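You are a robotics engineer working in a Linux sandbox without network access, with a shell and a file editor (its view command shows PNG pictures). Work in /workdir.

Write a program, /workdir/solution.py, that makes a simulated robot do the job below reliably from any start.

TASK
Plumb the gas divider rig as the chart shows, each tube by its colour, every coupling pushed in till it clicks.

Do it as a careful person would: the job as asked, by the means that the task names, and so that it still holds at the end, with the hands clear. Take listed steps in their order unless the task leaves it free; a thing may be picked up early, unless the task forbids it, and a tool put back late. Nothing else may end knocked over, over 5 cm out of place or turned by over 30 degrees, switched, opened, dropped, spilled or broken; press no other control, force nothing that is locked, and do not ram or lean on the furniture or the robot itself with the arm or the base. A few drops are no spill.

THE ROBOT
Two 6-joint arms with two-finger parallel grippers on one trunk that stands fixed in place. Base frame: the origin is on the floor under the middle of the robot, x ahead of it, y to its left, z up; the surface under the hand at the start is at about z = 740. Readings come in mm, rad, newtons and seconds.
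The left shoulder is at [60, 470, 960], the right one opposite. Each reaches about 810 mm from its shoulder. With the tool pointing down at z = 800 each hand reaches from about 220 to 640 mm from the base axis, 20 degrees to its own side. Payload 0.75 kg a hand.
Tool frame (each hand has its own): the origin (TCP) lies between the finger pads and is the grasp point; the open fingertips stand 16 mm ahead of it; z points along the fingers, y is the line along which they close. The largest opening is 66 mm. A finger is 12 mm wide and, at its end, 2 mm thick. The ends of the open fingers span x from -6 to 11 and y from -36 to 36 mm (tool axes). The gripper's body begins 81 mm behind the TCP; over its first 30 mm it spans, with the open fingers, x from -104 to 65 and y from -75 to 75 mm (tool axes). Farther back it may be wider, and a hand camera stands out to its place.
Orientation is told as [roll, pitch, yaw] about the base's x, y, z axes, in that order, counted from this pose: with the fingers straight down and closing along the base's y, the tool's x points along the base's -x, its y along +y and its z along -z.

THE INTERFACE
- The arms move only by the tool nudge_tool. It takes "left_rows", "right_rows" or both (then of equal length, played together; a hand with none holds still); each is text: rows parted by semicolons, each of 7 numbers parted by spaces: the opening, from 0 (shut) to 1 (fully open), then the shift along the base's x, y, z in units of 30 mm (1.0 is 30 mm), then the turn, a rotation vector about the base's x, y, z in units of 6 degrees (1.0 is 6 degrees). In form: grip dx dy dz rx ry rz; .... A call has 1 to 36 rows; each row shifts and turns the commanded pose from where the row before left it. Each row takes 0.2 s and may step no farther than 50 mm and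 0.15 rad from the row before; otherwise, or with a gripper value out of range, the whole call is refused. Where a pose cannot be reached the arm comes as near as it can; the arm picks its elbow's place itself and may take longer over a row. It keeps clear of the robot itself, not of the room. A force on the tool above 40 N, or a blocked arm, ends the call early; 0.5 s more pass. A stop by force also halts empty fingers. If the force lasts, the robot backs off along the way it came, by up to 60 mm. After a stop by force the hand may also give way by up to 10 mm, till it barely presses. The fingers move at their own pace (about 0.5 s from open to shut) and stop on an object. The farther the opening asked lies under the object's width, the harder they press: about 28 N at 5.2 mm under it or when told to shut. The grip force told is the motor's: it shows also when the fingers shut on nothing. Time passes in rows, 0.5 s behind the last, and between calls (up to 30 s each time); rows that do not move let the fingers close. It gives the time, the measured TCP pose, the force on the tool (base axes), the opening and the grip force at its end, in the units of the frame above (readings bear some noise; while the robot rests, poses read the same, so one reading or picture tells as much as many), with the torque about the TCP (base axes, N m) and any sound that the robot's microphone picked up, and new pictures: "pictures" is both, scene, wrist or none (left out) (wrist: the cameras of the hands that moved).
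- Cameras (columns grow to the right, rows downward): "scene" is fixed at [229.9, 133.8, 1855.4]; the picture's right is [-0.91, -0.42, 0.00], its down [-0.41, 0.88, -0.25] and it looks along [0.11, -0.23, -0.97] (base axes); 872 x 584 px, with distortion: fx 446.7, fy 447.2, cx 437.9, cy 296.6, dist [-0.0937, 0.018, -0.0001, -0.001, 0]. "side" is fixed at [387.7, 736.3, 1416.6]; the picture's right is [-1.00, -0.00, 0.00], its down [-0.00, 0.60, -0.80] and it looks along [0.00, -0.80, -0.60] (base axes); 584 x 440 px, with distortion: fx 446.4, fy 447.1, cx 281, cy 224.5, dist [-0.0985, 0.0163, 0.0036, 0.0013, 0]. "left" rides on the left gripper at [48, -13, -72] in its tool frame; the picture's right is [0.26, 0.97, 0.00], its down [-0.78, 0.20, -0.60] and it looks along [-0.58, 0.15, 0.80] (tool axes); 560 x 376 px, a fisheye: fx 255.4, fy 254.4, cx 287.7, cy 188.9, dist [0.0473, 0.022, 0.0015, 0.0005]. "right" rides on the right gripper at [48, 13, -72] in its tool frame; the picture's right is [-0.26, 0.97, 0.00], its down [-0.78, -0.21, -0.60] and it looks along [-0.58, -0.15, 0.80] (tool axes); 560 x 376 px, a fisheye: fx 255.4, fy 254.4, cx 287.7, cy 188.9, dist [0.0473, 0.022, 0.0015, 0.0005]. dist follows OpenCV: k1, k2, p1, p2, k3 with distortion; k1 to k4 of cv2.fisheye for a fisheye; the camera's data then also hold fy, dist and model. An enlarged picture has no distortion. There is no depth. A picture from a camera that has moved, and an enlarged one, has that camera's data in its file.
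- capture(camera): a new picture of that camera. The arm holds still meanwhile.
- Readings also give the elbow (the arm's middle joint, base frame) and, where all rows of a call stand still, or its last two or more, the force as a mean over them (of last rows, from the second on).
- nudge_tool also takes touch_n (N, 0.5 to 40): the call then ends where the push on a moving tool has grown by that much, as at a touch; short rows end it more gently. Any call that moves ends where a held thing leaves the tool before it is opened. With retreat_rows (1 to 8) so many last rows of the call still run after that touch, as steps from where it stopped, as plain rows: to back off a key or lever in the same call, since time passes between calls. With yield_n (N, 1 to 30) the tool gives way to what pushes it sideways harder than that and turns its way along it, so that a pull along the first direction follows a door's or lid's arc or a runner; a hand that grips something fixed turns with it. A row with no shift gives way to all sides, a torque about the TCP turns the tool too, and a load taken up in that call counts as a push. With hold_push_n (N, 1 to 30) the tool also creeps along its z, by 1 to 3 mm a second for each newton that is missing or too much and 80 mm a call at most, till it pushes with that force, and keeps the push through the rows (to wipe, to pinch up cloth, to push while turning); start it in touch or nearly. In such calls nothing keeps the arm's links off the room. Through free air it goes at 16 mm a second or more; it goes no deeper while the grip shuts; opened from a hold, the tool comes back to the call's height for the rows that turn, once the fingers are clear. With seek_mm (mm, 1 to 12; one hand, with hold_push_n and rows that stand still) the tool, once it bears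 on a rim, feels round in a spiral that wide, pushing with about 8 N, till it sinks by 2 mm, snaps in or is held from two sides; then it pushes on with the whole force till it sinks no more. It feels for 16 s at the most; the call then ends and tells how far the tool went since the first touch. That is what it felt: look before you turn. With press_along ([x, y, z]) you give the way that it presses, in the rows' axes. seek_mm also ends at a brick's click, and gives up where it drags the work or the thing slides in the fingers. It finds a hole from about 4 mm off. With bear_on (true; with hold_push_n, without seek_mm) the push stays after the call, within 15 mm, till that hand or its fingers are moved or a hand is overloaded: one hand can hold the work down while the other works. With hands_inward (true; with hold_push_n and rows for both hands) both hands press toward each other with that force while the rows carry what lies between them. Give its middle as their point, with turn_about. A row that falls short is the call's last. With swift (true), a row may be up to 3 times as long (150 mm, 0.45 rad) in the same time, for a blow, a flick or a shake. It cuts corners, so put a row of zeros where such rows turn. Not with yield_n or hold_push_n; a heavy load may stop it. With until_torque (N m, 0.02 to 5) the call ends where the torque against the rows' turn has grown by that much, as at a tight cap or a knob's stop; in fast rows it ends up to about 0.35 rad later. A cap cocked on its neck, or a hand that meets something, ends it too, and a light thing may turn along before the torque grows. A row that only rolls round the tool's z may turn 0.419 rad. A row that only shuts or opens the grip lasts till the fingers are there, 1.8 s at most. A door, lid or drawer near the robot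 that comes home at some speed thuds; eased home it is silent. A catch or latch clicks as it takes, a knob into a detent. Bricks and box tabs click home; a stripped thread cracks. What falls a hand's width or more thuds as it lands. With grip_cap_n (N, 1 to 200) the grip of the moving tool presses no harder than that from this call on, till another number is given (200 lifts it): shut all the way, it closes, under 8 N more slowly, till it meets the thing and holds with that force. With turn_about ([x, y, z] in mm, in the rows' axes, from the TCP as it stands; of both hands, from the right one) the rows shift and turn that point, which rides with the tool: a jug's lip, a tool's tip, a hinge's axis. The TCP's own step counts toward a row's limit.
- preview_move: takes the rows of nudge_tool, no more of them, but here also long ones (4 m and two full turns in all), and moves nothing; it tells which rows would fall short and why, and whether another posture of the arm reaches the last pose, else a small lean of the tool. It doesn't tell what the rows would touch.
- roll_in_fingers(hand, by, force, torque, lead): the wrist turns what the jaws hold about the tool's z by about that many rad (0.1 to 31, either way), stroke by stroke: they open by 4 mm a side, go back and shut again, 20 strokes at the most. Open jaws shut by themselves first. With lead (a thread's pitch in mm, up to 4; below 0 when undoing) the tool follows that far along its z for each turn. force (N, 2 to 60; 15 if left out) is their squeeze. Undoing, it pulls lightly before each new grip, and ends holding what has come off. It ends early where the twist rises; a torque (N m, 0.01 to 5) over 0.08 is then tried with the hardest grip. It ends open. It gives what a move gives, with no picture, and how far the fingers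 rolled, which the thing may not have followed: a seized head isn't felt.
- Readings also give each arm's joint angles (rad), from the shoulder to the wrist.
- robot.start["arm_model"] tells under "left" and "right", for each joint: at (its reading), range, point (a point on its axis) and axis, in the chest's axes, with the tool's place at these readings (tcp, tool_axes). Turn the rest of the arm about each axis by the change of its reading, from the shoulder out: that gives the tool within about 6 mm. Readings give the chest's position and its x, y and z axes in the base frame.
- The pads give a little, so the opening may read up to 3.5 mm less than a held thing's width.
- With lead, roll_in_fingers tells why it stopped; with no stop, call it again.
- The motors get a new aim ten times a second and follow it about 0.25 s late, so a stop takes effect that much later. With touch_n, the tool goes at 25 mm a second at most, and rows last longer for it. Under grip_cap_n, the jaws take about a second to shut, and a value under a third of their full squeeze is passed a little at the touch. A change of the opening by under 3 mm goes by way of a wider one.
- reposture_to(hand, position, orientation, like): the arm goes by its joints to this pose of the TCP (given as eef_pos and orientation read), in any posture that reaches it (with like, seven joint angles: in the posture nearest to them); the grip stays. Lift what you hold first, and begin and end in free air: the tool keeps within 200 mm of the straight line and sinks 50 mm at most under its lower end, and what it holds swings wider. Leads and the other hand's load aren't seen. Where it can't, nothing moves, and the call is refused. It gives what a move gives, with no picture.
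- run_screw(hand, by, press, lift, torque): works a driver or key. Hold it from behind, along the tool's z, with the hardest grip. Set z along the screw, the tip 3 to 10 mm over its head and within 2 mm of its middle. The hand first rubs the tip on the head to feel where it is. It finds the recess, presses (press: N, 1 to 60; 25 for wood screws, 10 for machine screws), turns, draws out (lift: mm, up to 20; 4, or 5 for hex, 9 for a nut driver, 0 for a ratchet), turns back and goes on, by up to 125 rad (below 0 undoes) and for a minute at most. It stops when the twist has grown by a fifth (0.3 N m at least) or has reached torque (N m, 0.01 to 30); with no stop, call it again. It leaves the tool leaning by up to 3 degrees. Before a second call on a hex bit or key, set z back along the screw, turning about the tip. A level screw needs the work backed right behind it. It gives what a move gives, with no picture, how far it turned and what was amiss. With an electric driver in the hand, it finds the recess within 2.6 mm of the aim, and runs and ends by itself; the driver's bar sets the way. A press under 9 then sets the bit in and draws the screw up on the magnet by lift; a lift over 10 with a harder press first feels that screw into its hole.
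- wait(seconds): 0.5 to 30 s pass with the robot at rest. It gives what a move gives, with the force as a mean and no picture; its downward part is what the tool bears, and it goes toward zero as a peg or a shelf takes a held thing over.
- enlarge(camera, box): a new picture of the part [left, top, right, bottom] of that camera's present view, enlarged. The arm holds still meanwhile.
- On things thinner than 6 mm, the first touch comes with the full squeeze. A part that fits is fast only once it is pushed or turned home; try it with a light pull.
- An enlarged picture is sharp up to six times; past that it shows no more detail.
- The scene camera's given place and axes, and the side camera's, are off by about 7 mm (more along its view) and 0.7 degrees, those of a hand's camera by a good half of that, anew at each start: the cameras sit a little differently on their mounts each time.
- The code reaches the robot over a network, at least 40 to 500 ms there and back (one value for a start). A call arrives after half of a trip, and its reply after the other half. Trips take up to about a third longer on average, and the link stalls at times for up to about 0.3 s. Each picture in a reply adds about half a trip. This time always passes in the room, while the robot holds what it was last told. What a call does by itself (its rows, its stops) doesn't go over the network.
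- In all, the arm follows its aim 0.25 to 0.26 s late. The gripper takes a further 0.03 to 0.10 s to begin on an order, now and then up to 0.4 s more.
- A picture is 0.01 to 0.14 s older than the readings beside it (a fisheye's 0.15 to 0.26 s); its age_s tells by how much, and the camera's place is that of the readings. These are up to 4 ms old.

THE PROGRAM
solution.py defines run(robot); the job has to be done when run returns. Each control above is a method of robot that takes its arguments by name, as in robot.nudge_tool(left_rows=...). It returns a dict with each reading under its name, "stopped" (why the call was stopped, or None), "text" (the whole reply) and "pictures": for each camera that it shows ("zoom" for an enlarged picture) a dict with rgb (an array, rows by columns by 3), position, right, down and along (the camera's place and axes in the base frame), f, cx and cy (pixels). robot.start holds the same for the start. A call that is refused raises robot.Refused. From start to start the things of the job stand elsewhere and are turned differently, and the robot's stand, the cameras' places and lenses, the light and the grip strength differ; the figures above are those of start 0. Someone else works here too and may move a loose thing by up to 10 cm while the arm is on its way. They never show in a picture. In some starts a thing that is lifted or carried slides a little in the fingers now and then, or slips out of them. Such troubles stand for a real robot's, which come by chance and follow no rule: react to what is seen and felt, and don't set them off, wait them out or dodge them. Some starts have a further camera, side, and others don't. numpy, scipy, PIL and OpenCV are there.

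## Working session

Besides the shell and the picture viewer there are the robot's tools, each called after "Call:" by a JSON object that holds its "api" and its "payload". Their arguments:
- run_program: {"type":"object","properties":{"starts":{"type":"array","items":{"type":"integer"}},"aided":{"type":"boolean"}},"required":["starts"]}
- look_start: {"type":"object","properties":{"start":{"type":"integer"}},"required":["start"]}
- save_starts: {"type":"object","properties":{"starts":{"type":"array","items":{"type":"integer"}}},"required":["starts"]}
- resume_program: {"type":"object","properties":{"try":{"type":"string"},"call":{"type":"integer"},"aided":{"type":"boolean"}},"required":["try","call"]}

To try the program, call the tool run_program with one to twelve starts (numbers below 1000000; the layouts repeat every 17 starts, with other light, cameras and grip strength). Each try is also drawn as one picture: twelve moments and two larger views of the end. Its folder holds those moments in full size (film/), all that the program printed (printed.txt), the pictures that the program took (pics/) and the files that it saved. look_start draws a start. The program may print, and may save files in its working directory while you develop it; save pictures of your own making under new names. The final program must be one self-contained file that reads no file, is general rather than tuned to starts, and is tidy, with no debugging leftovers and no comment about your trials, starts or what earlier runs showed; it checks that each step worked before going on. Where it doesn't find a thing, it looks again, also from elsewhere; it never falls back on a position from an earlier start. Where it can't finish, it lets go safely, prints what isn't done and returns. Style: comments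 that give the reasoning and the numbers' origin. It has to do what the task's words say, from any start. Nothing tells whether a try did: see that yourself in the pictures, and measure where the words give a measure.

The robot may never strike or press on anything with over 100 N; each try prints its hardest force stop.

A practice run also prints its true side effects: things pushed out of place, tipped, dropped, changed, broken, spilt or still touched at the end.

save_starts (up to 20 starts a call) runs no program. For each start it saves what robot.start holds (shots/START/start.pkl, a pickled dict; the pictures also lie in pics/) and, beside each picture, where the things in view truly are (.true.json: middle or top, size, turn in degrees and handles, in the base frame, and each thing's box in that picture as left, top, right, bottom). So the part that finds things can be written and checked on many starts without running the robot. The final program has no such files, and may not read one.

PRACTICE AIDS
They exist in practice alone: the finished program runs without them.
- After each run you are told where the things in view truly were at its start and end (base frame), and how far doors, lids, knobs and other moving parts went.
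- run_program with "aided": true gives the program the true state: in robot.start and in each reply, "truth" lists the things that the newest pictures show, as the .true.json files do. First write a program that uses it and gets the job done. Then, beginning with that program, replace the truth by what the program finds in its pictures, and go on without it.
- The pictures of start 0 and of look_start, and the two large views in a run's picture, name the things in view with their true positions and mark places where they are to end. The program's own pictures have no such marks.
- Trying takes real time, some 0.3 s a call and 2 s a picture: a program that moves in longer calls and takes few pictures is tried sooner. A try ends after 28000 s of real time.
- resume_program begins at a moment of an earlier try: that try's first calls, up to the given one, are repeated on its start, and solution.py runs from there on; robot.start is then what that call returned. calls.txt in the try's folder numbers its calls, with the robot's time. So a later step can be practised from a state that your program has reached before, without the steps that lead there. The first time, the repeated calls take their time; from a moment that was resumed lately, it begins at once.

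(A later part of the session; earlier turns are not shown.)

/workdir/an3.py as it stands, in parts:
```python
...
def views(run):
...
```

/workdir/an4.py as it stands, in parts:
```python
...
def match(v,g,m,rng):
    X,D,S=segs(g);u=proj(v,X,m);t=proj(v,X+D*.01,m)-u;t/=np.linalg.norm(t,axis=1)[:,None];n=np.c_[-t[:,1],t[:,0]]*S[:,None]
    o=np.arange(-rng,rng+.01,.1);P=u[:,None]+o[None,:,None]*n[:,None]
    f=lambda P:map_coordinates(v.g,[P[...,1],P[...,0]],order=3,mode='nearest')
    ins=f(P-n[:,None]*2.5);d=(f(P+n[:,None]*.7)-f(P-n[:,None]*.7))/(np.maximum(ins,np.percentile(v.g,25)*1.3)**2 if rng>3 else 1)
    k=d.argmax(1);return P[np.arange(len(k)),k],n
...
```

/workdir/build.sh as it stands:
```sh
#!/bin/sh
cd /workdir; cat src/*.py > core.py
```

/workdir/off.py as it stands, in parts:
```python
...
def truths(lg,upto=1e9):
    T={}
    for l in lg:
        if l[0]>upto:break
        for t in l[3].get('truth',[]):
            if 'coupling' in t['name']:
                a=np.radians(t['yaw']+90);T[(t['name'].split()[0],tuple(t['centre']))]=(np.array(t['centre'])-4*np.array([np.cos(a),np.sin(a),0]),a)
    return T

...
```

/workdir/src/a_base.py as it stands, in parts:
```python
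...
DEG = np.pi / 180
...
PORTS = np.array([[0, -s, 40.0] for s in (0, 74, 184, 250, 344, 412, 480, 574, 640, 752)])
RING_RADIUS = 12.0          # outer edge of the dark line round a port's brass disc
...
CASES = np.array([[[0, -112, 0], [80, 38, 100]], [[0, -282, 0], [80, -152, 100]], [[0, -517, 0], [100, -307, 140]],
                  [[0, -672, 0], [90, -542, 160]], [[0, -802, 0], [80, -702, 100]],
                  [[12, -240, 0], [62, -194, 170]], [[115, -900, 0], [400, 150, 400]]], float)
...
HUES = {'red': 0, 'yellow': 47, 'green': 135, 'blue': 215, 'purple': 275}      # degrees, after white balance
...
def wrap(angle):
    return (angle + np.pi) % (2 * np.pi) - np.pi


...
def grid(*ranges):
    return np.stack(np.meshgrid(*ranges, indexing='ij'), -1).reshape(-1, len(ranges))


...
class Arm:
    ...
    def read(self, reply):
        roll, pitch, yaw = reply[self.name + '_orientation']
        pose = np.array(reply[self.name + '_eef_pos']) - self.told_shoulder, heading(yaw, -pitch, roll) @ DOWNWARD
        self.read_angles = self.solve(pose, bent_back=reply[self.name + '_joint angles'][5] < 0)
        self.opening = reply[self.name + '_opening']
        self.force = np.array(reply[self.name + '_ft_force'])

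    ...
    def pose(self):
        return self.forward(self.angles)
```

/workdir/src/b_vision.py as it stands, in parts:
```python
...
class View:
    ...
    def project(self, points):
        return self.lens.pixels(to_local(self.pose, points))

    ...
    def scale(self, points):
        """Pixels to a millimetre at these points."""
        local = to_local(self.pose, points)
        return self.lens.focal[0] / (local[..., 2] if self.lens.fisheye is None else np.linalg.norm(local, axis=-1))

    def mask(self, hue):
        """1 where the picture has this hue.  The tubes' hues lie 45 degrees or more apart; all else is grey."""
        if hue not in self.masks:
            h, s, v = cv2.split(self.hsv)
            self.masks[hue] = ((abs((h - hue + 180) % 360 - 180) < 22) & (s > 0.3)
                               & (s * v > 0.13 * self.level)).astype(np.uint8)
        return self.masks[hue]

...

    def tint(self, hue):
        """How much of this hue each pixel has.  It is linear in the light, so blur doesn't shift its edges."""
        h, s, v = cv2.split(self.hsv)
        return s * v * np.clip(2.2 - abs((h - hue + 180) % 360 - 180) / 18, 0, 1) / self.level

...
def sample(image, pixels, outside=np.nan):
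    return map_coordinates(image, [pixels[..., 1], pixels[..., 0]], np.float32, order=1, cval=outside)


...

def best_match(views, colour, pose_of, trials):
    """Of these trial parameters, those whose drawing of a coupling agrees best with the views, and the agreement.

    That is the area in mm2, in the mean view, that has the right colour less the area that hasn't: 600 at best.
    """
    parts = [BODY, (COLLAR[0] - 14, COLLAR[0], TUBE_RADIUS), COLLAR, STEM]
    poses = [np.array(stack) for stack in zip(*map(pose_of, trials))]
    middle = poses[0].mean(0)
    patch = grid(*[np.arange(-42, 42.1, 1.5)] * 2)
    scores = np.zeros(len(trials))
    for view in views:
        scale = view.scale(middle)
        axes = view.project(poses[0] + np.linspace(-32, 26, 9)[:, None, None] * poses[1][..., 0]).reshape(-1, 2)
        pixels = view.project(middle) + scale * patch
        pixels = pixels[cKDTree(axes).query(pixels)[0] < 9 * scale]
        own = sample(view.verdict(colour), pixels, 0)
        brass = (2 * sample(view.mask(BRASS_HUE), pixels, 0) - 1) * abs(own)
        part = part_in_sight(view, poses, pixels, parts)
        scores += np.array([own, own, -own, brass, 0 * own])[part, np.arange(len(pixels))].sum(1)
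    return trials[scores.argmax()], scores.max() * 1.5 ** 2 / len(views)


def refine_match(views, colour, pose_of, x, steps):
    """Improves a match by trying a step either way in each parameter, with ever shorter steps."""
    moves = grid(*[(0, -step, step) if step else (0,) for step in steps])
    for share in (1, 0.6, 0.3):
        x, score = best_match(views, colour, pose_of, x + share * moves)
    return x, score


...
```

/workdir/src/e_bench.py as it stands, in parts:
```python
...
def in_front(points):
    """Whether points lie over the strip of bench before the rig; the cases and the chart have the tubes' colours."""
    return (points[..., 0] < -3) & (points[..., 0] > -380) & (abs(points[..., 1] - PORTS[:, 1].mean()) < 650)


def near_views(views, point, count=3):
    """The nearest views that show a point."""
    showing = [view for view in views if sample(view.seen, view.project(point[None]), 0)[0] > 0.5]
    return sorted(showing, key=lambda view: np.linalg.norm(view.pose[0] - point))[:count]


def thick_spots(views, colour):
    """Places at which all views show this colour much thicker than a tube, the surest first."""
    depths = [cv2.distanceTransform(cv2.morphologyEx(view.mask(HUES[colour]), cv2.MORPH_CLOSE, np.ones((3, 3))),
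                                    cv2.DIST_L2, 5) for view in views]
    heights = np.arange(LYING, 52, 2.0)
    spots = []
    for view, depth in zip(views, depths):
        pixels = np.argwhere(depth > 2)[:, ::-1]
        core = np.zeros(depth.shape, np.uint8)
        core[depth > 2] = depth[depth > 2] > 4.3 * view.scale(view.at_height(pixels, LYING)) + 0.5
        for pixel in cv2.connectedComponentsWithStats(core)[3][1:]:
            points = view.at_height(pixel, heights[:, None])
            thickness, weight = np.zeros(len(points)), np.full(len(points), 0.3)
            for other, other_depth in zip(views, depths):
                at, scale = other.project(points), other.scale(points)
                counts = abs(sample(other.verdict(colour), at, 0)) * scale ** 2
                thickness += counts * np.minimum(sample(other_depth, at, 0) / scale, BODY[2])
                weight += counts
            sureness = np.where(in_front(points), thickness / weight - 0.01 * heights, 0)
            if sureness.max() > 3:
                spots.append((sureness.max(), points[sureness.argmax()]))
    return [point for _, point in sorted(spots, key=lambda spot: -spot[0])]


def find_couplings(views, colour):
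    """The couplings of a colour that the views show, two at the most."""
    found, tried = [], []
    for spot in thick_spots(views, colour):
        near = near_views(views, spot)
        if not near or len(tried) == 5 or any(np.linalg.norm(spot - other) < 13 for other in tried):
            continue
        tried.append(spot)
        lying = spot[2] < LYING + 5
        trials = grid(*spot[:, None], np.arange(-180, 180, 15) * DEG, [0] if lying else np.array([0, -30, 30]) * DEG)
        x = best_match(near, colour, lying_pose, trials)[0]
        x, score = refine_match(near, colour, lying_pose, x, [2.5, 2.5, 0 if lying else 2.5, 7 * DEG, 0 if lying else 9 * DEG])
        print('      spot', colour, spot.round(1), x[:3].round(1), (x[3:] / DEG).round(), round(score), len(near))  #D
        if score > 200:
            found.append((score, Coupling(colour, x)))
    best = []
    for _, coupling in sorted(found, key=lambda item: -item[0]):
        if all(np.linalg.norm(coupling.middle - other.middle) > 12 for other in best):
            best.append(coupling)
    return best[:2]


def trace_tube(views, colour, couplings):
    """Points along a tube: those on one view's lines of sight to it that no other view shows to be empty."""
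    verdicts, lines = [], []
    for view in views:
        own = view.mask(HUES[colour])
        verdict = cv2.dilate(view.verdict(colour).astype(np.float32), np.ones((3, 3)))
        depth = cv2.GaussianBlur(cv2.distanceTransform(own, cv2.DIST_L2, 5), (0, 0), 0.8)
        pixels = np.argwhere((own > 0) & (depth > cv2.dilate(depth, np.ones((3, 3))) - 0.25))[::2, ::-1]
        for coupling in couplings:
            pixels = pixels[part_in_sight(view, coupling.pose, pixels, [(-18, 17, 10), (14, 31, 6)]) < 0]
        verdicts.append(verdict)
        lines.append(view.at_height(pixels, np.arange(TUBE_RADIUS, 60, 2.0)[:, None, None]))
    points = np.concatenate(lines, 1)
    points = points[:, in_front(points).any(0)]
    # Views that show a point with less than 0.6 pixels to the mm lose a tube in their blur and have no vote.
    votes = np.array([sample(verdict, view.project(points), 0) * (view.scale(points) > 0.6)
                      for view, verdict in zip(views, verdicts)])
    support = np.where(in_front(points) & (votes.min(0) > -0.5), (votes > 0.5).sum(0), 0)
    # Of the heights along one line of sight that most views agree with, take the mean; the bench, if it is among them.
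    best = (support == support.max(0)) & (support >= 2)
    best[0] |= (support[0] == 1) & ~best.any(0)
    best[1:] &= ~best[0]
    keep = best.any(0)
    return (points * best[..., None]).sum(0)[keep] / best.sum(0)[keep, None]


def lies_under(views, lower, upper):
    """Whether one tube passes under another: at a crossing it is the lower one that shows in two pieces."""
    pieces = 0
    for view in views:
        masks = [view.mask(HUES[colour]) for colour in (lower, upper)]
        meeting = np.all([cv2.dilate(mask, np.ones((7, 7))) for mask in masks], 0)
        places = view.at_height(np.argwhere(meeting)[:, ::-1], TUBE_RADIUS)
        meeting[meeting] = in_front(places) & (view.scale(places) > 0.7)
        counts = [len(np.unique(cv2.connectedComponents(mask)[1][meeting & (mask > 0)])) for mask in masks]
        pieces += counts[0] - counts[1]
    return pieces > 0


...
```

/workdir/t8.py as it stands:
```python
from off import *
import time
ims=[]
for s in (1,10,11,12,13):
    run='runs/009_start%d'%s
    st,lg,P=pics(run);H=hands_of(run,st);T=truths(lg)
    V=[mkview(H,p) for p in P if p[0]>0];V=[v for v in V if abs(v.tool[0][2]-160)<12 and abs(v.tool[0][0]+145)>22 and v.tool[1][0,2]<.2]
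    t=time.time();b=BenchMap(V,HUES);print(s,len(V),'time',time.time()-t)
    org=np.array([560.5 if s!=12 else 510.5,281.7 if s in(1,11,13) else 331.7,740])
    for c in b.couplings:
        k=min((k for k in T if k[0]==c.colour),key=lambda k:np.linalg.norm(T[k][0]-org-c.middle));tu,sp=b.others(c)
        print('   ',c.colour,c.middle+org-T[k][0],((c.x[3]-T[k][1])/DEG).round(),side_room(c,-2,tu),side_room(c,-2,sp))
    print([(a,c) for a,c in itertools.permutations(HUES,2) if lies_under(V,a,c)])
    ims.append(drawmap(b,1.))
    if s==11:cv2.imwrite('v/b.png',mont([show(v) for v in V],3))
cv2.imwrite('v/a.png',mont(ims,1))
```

View /workdir/v/a.png

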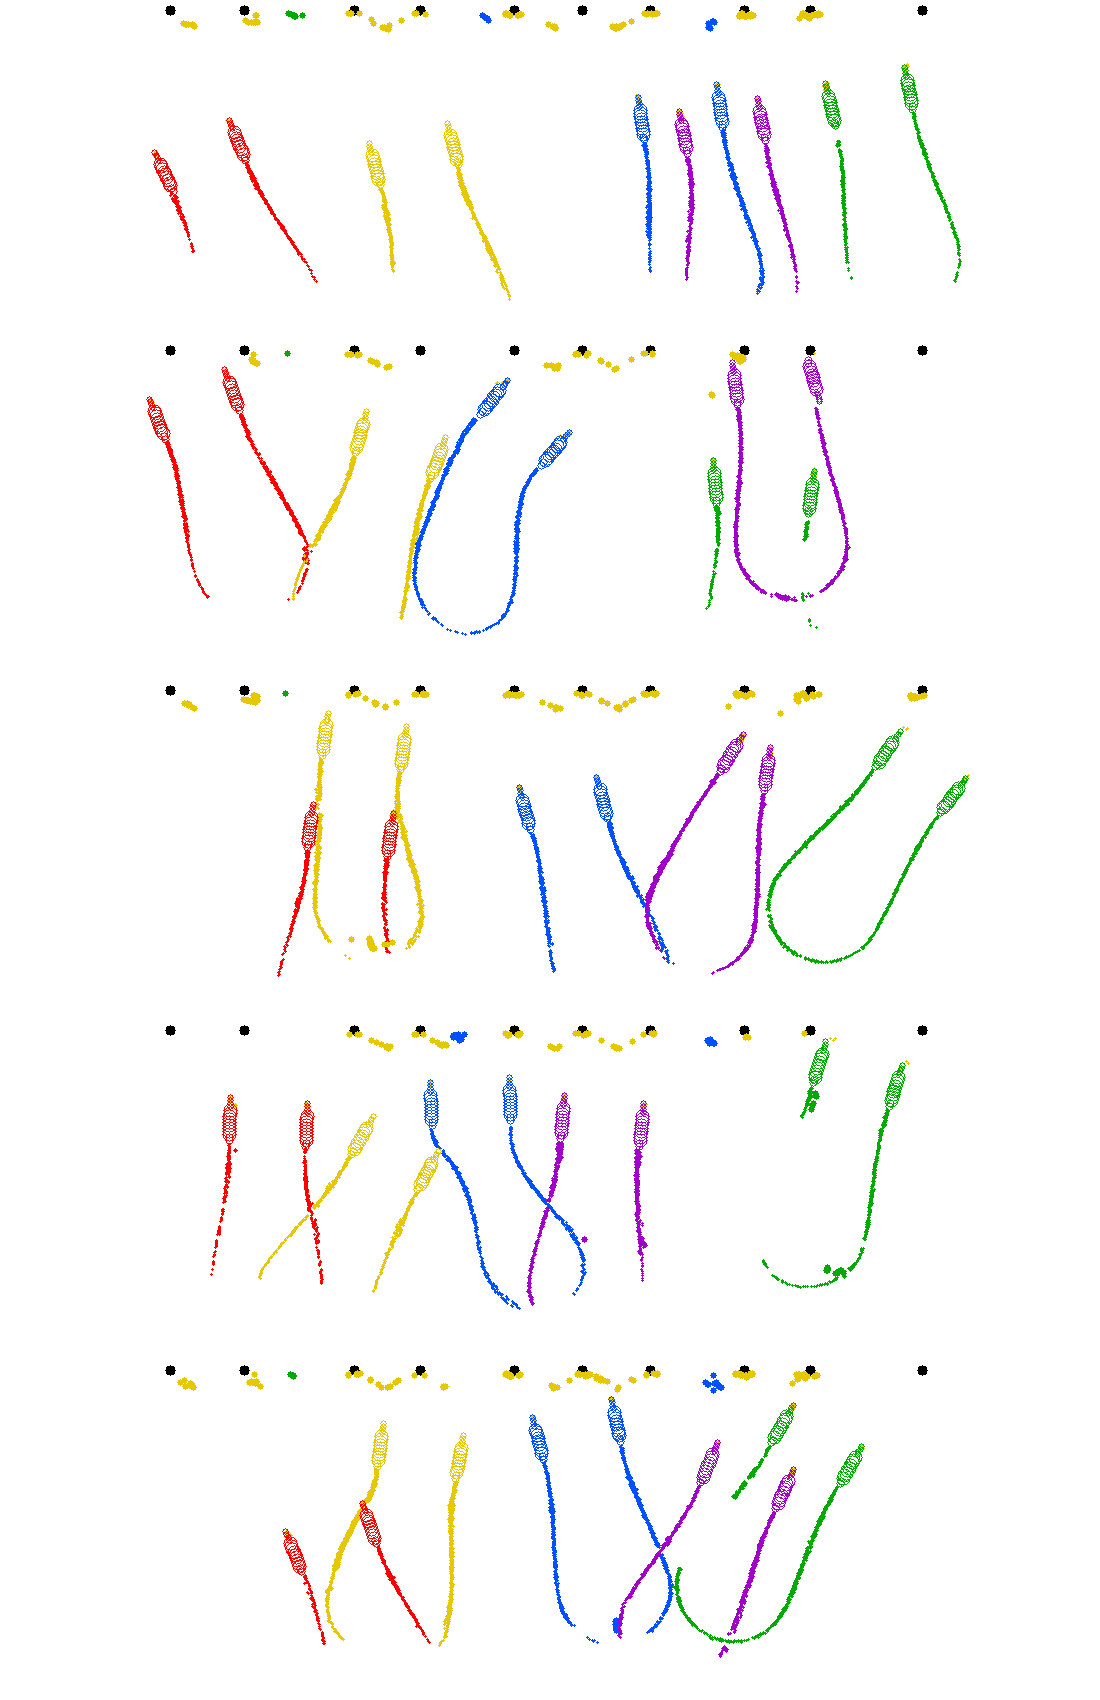

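View /workdir/v/b.png

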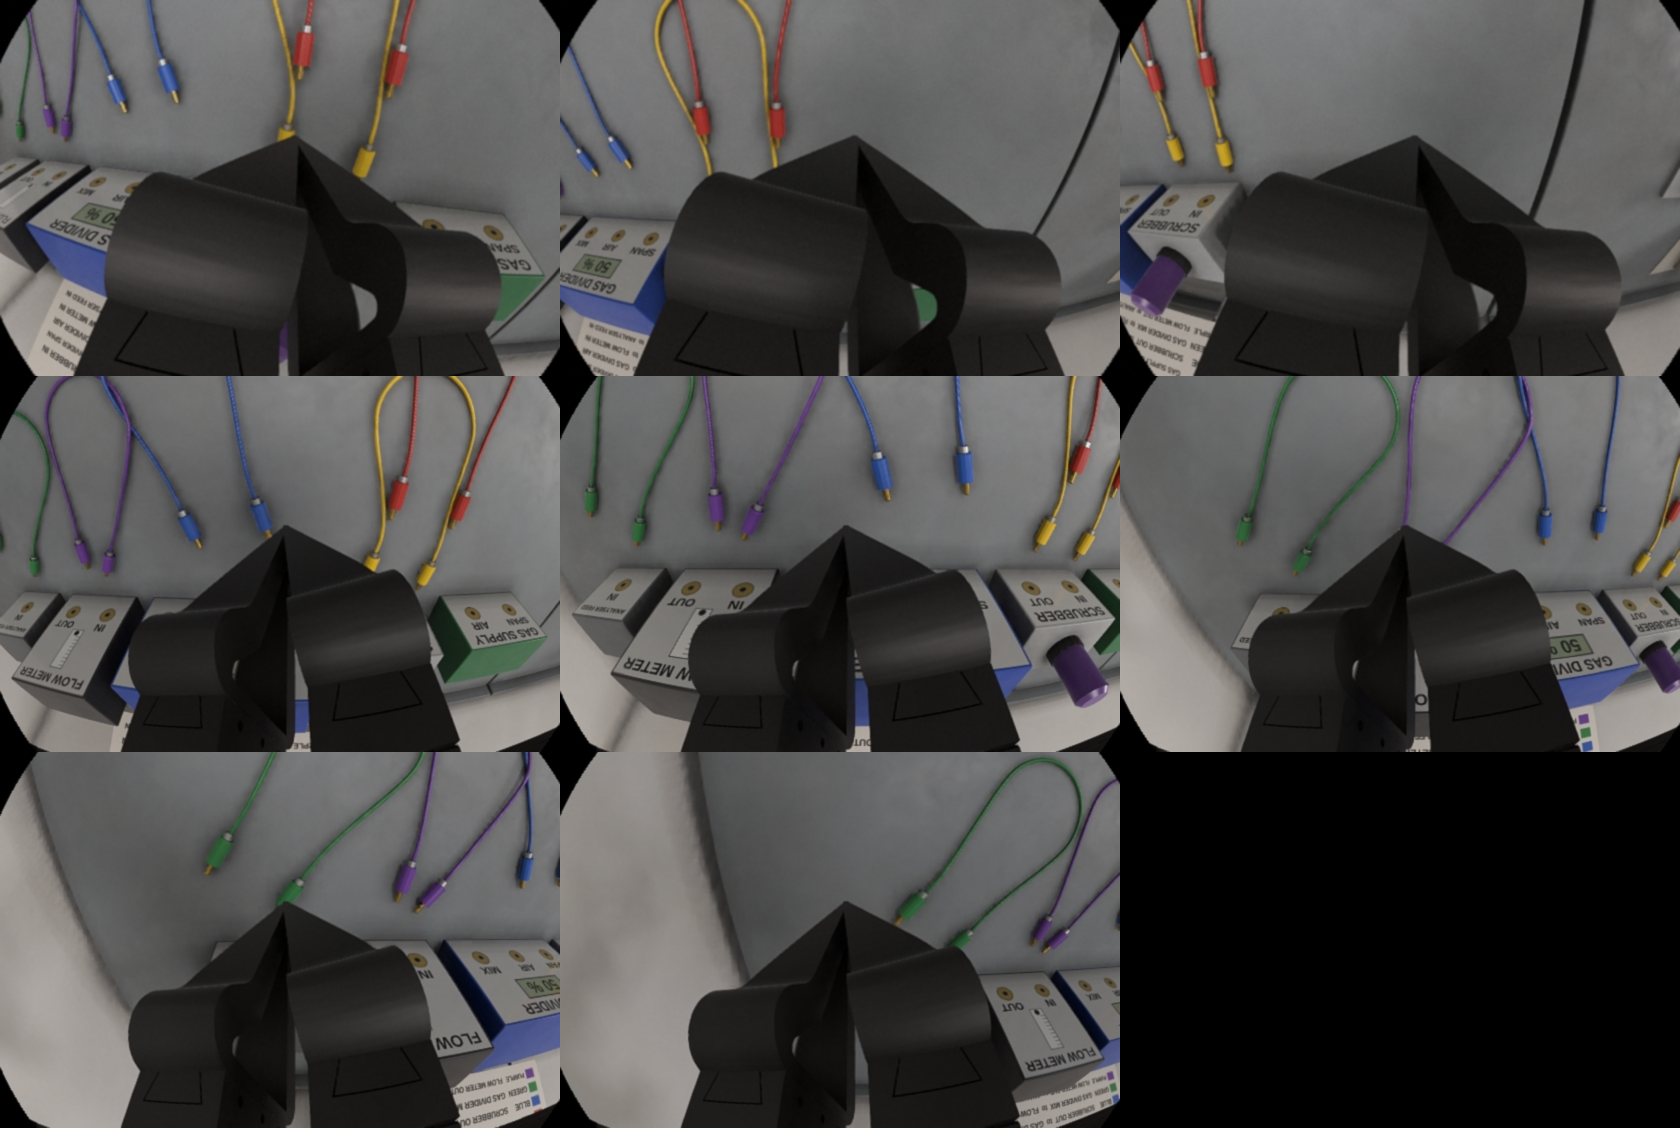

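```bash
cd /workdir && python3 - <<'E'
s=open('src/b_vision.py').read()
i=s.index('    def mask(');j=s.index('    def tint(')
s=s[:i]+'''    def mask(self, hue, strength=1.0):
        """1 where the picture has this hue.  The tubes' hues lie 45 degrees or more apart; the bench is grey."""
        if (hue, strength) not in self.masks:
            h, s, v = cv2.split(self.hsv)
            self.masks[hue, strength] = ((abs((h - hue + 180) % 360 - 180) < 22) & (s > 0.3 * strength)
                                         & (s * v > 0.13 * strength * self.level)).astype(np.uint8)
        return self.masks[hue, strength]

    def verdict(self, colour):
        """1 on a tube of this colour, -1 where there is none, and 0 where it is faint, hidden or may be the rig."""
        if colour not in self.masks:
            tinted = sum(self.mask(hue) for hue in HUES.values()) + self.mask(HUES[colour], 0.55)
            own = (self.mask(HUES[colour]) > 0) & ~self._on_rig(colour)
            self.masks[colour] = own.astype(np.int8) - ((tinted == 0) & (self.seen > 0))
        return self.masks[colour]

    def _on_rig(self, colour):
        """Where this colour may be the rig's: yellow on the brass ports, any colour behind the grey front panels."""
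        on_rig = self.mask(HUES[colour]) > 0
        rays = self.rays(np.argwhere(on_rig)[:, ::-1])
        points = (self.pose[0] - rays * self.pose[0][0] / np.maximum(rays[:, :1], 1e-3))[:, None, 1:]
        on_panel = ((points > CASES[:5, 0, 1:] + 6) & (points < CASES[:5, 1, 1:] - 6)).all(2).any(1)
        on_port = np.linalg.norm(points - PORTS[:, 1:], axis=2).min(1) < RING_RADIUS + 3
        on_rig[on_rig] = (points[:, 0, 1] > -3) & (~on_panel | (on_port & (colour == 'yellow')))
        return on_rig

'''+s[j:]
s=s.replace("def best_match(views, colour, pose_of, trials):","def best_match(views, colour, pose_of, trials):")
s=s.replace('''        own = sample(view.verdict(colour), pixels, 0)
''','''        own = sample(np.maximum(view.verdict(colour), 2.0 * view.mask(HUES[colour]) - 1), pixels, 0)
''')
open('src/b_vision.py','w').write(s)
s=open('src/e_bench.py').read()
s=s.replace('''    depths = [cv2.distanceTransform(cv2.morphologyEx(view.mask(HUES[colour]), cv2.MORPH_CLOSE, np.ones((3, 3))),
                                    cv2.DIST_L2, 5) for view in views]''','''    depths = [cv2.distanceTransform(cv2.morphologyEx(tube_mask(view, colour), cv2.MORPH_CLOSE, np.ones((3, 3))),
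                                    cv2.DIST_L2, 5) for view in views]''')
s=s.replace("own = view.mask(HUES[colour])","own = tube_mask(view, colour)").replace("masks = [view.mask(HUES[colour]) for","masks = [tube_mask(view, colour) for")
s=s.replace('''def near_views(''','''def tube_mask(view, colour):
    return (view.verdict(colour) > 0).astype(np.uint8)


def near_views(''')
s=s.replace('''    """The nearest views that show a point."""
    showing = [view for view in views if sample(view.seen, view.project(point[None]), 0)[0] > 0.5]
    return sorted(showing, key=lambda view: np.linalg.norm(view.pose[0] - point))[:count]''','''    """The views that show the surroundings of a point most fully and from nearest."""
    around = point + grid([-24, 0, 24], [-12, 0, 12], [0])
    worth = [sample(view.seen, view.project(around), 0).mean() ** 2 * view.scale(point) for view in views]
    return [views[i] for i in np.argsort(worth)[::-1][:count] if worth[i] > 0.3]''')
s=s.replace("the strip of bench before the rig; the cases and the chart have the tubes' colours.","the strip of bench before the rig.")
open('src/e_bench.py','w').write(s)
s=open('off.py').read().replace("-4*np.array([np.cos(a)","-7*np.array([np.cos(a)");open('off.py','w').write(s)
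E
./build.sh; sed -i 's/^    ims.append(drawmap(b,1.))/    ims.append(drawmap(b,1.));print("z",[np.percentile(t[:,2],[25,50,75]) for t in b.tubes.values()])/' t8.py; python3 t8.py > v/o.txt; grep -v spot v/o.txt | cut -c1-200| grep -v '50. 50.\] \[50. 50'; grep spot v/o.txt | awk '$(NF-1)<450'
```

```text
1 8 time 1.4306390285491943
    blue [-0.49 -0.6   0.  ] -0.0 [50.   35.51] [50.   32.09]
    blue [-0.36 -1.02  0.  ] -1.0 [37.61 35.05] [33.62 31.05]
    purple [-0.06 -0.58  0.  ] 0.0 [36.79 50.  ] [34.25 50.  ]
    purple [-0.96 -1.49  0.  ] -0.0 [36.86 35.95] [35.18 35.79]
[('red', 'yellow'), ('red', 'purple'), ('blue', 'yellow')]
z [array([2., 2., 2.]), array([2., 2., 5.]), array([2., 2., 5.]), array([2., 2., 5.]), array([2., 2., 5.])]
10 8 time 1.5358662605285645
    yellow [-0.49 -1.14  0.  ] -1.0 [50.    7.76] [50. 50.]
    green [-1.17 -0.24  0.  ] -1.0 [50.   21.12] [50. 50.]
    green [-0.02  0.16  2.  ] 1.0 [50.   19.38] [50. 50.]
    purple [0.82 0.4  0.  ] 0.0 [22.1 50. ] [50. 50.]
[('yellow', 'red'), ('yellow', 'blue'), ('purple', 'green')]
z [array([2., 2., 6.]), array([2., 2., 7.]), array([5., 6., 7.]), array([2., 2., 4.]), array([2., 2., 2.])]
11 8 time 1.8905394077301025
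    red [0.39 0.26 0.  ] 1.0 [50.    6.92] [50. 50.]
    red [-0.27 -0.72  0.  ] 0.0 [50.   10.34] [50. 50.]
    purple [-0.19  0.31  0.  ] 1.0 [46.69 50.  ] [35.74 50.  ]
    purple [-0.17 -1.46  0.  ] -0.0 [50. 50.] [50.   34.29]
[('blue', 'purple')]
z [array([2., 5., 7.]), array([2., 2., 5.]), array([2., 2., 2.]), array([2., 2., 6.]), array([2., 5., 7.])]
12 7 time 1.4426093101501465
    red [-1.32 -0.62  0.  ] -0.0 [50. 50.] [50.   47.14]
    yellow [-0.58 -1.97  0.  ] 2.0 [50. 50.] [49.26 50.  ]
    yellow [-1.18 -0.47  0.  ] 0.0 [50.   34.72] [50. 50.]
    purple [0.   0.89 0.  ] 1.0 [47.48 50.  ] [35.88 50.  ]
[('yellow', 'red'), ('blue', 'yellow'), ('purple', 'blue')]
z [array([2., 2., 2.]), array([2., 2., 6.]), array([2., 4., 5.]), array([2., 2., 5.]), array([2., 2., 6.])]
13 8 time 1.8608379364013672
    red [ 0.47 -0.25  0.  ] 1.0 [50.   41.41] [50. 50.]
    red [-0.22  0.    0.  ] -1.0 [12.88 50.  ] [50. 50.]
    purple [-0.05 -1.8   0.  ] -1.0 [32.11 41.89] [50. 50.]
    purple [-0.62 -1.76  0.  ] -0.0 [50.   35.14] [50. 50.]
[('red', 'yellow'), ('green', 'blue'), ('blue', 'yellow'), ('blue', 'purple'), ('purple', 'green')]
z [array([2., 2., 5.]), array([2., 2., 8.]), array([2., 2., 2.]), array([2., 2., 2.]), array([2., 5., 6.])]
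      spot blue [ -45.8 -324.1    7. ] [ -48.3 -322.6    7. ] [146.   0.] 345 2
      spot purple [ -22.7 -640.8    9. ] [ -27.4 -642.5    9. ] [-176.    0.] 303 1
      spot yellow [-124.8 -224.9    7. ] [-129.6 -226.4    7. ] [-5.  0.] 278 3
      spot yellow [-116.9 -145.     7. ] [-121.7 -145.     7. ] [-10.   0.] 228 3
      spot green [ -62.5 -714.7    7. ] [ -62.5 -714.7    7. ] [-35.   0.] 426 3
      spot blue [ -66.8 -340.5    7. ] [ -71.6 -340.5    7. ] [-148.    0.] 344 3
      spot yellow [-135.9 -192.5    9. ] [-140.6 -191.     9. ] [-28.   0.] 165 3
```

```bash
cd /workdir && python3 - <<'E'
s=open('src/e_bench.py').read()
old=s[s.index("        x, score = refine_match(near"):s.index("        print('      spot'")]
s=s.replace(old,'''        steps = [2.5, 2.5, 0, 7 * DEG, 0] if lying else [2.5, 2.5, 2.5, 7 * DEG, 9 * DEG]
        # Only collar, tube and stem tell the ends apart, so both ways round get their full fit.
        either_way = [refine_match(near, colour, lying_pose, y, steps) for y in (x, np.r_[x[:3], wrap(x[3] + np.pi), -x[4]])]
        x, score = max(either_way, key=lambda match: match[1])
''').replace("round(score), len(near))","[round(m[1]) for m in either_way], round(score), len(near))").replace("score > 200","score > 280")
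open('src/e_bench.py','w').write(s)
E
./build.sh; sed -i 's/if s==11/if s==12/' t8.py; python3 t8.py > v/o.txt;  grep spot v/o.txt | tail -45
```

```text
      spot purple [-124.6 -512.8    7. ] [-125.3 -513.5    7. ] [11.  0.] [534, 339] 534 3
      spot purple [-117.2 -593.     7. ] [-112.5 -591.5    7. ] [10.  0.] [564, 348] 564 3
      spot red [-72.6  12.    9. ] [-70.8  11.2   9. ] [22.  0.] [552, 365] 552 2
      spot red [-41.9 -63.9   7. ] [-42.9 -62.9   7. ] [20.  0.] [519, 353] 519 3
      spot yellow [-110.6 -266.6    7. ] [-110.6 -266.6    7. ] [-20.   0.] [625, 480] 625 3
      spot yellow [ -85.8 -189.6    7. ] [ -85.1 -189.6    7. ] [-15.   0.] [619, 518] 619 3
      spot green [-142.4 -641.1    7. ] [-145.6 -641.1    7. ] [-8.  0.] [539, 340] 539 3
      spot green [-132. -544.    9.] [-134.5 -544.     9. ] [5. 0.] [474, 315] 474 3
      spot blue [-101.6 -382.7    7. ] [-100.8 -383.5    7. ] [-40.   0.] [513, 340] 513 3
      spot blue [ -45.8 -324.1    7. ] [ -49.8 -322.3    7. ] [-40.   0.] [345, 485] 485 2
      spot purple [ -40.6 -565.2    7. ] [ -36.6 -565.2    7. ] [7. 0.] [562, 377] 562 2
      spot purple [ -22.7 -640.8    9. ] [ -27.4 -642.5    9. ] [4. 0.] [303, 421] 421 1
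      spot red [-147.  -219.4    7. ] [-147.7 -218.7    7. ] [-6.  0.] [568, 373] 568 3
      spot red [-139.1 -138.7    7. ] [-139.1 -138.7    7. ] [-5.  0.] [614, 388] 614 3
      spot yellow [ -45.6 -154.2    7. ] [ -47.3 -153.5    7. ] [-8.  0.] [723, 584] 723 3
      spot yellow [ -65.6 -233.4    7. ] [ -60.9 -233.4    7. ] [-10.   0.] [702, 541] 702 3
      spot yellow [-124.8 -224.9    7. ] [-129.6 -226.4    7. ] [-5.  0.] [278, 245] 278 3
      spot yellow [-116.9 -145.     7. ] [-121.7 -145.     7. ] [-10.   0.] [228, 205] 228 3
      spot green [-107.1 -781.1    7. ] [-107.9 -780.4    7. ] [-37.   0.] [472, 292] 472 3
      spot green [ -62.5 -714.7    7. ] [ -62.5 -714.7    7. ] [-35.   0.] [426, 227] 426 3
      spot blue [-110.  -432.7    7. ] [-111.  -432.7    7. ] [15.  0.] [520, 329] 520 3
      spot blue [-120.8 -355.2    7. ] [-121.5 -356.     7. ] [15.  0.] [563, 363] 563 3
      spot purple [ -80.9 -597.     7. ] [ -82.6 -596.3    7. ] [-8.  0.] [540, 349] 540 3
      spot purple [ -63.7 -561.     7. ] [ -65.5 -559.2    7. ] [-34.   0.] [477, 302] 477 3
      spot red [-102.6 -136.1    7. ] [ -97.8 -136.1    7. ] [-2.  0.] [596, 383] 596 3
      spot red [-90.3 -59.2   7. ] [-92.  -59.2   7. ] [-2.  0.] [589, 370] 589 2
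      spot yellow [-142.4 -255.1    7. ] [-143.9 -255.9    7. ] [-28.   0.] [660, 516] 660 3
      spot yellow [-108.1 -189.4    7. ] [-108.1 -190.2    7. ] [-28.   0.] [701, 536] 701 3
      spot green [ -56.9 -725.1    7. ] [ -59.4 -724.3    7. ] [-17.   0.] [487, 293] 487 2
      spot green [ -33.3 -649.1    7. ] [ -36.6 -648.3    7. ] [-15.   0.] [491, 297] 491 1
      spot blue [ -66.8 -340.5    7. ] [ -71.6 -340.5    7. ] [-148.    0.] [344, 342] 344 3
      spot blue [ -76.3 -259.3    7. ] [ -77.3 -260.8    7. ] [3. 0.] [608, 402] 608 3
      spot purple [ -88.  -391.8    7. ] [ -90.5 -391.1    7. ] [-5.  0.] [513, 350] 513 3
      spot purple [-103.  -471.9    7. ] [ -98.3 -470.9    7. ] [-6.  0.] [545, 348] 545 3
      spot red [-186.3 -125.5    7. ] [-184.6 -125.5    7. ] [22.  0.] [631, 424] 631 3
      spot red [-160.3 -202.7    7. ] [-156.3 -200.2    7. ] [20.  0.] [556, 348] 556 3
      spot yellow [ -94.8 -287.8    7. ] [ -90.8 -288.6    7. ] [-8.  0.] [654, 500] 654 3
      spot yellow [ -81.  -209.6    7. ] [ -78.5 -209.6    7. ] [-8.  0.] [751, 581] 751 3
      spot yellow [-135.9 -192.5    9. ] [-140.6 -190.2    9. ] [152.   0.] [165, 165] 165 3
      spot green [ -95.9 -679.5    7. ] [ -97.6 -678.7    7. ] [-30.   0.] [465, 294] 465 3
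      spot green [ -53.3 -612.7    7. ] [ -56.5 -611.     7. ] [-30.   0.] [458, 292] 458 3
      spot blue [ -55.5 -447.1    7. ] [ -53.7 -446.3    7. ] [10.  0.] [619, 413] 619 3
      spot blue [ -70.4 -368.4    7. ] [ -71.1 -368.4    7. ] [13.  0.] [521, 331] 521 3
      spot purple [-121.9 -613.4    7. ] [-121.9 -612.7    7. ] [-25.   0.] [561, 369] 561 3
      spot purple [ -95.5 -537.5    7. ] [ -95.5 -537.5    7. ] [-25.   0.] [511, 337] 511 3
```

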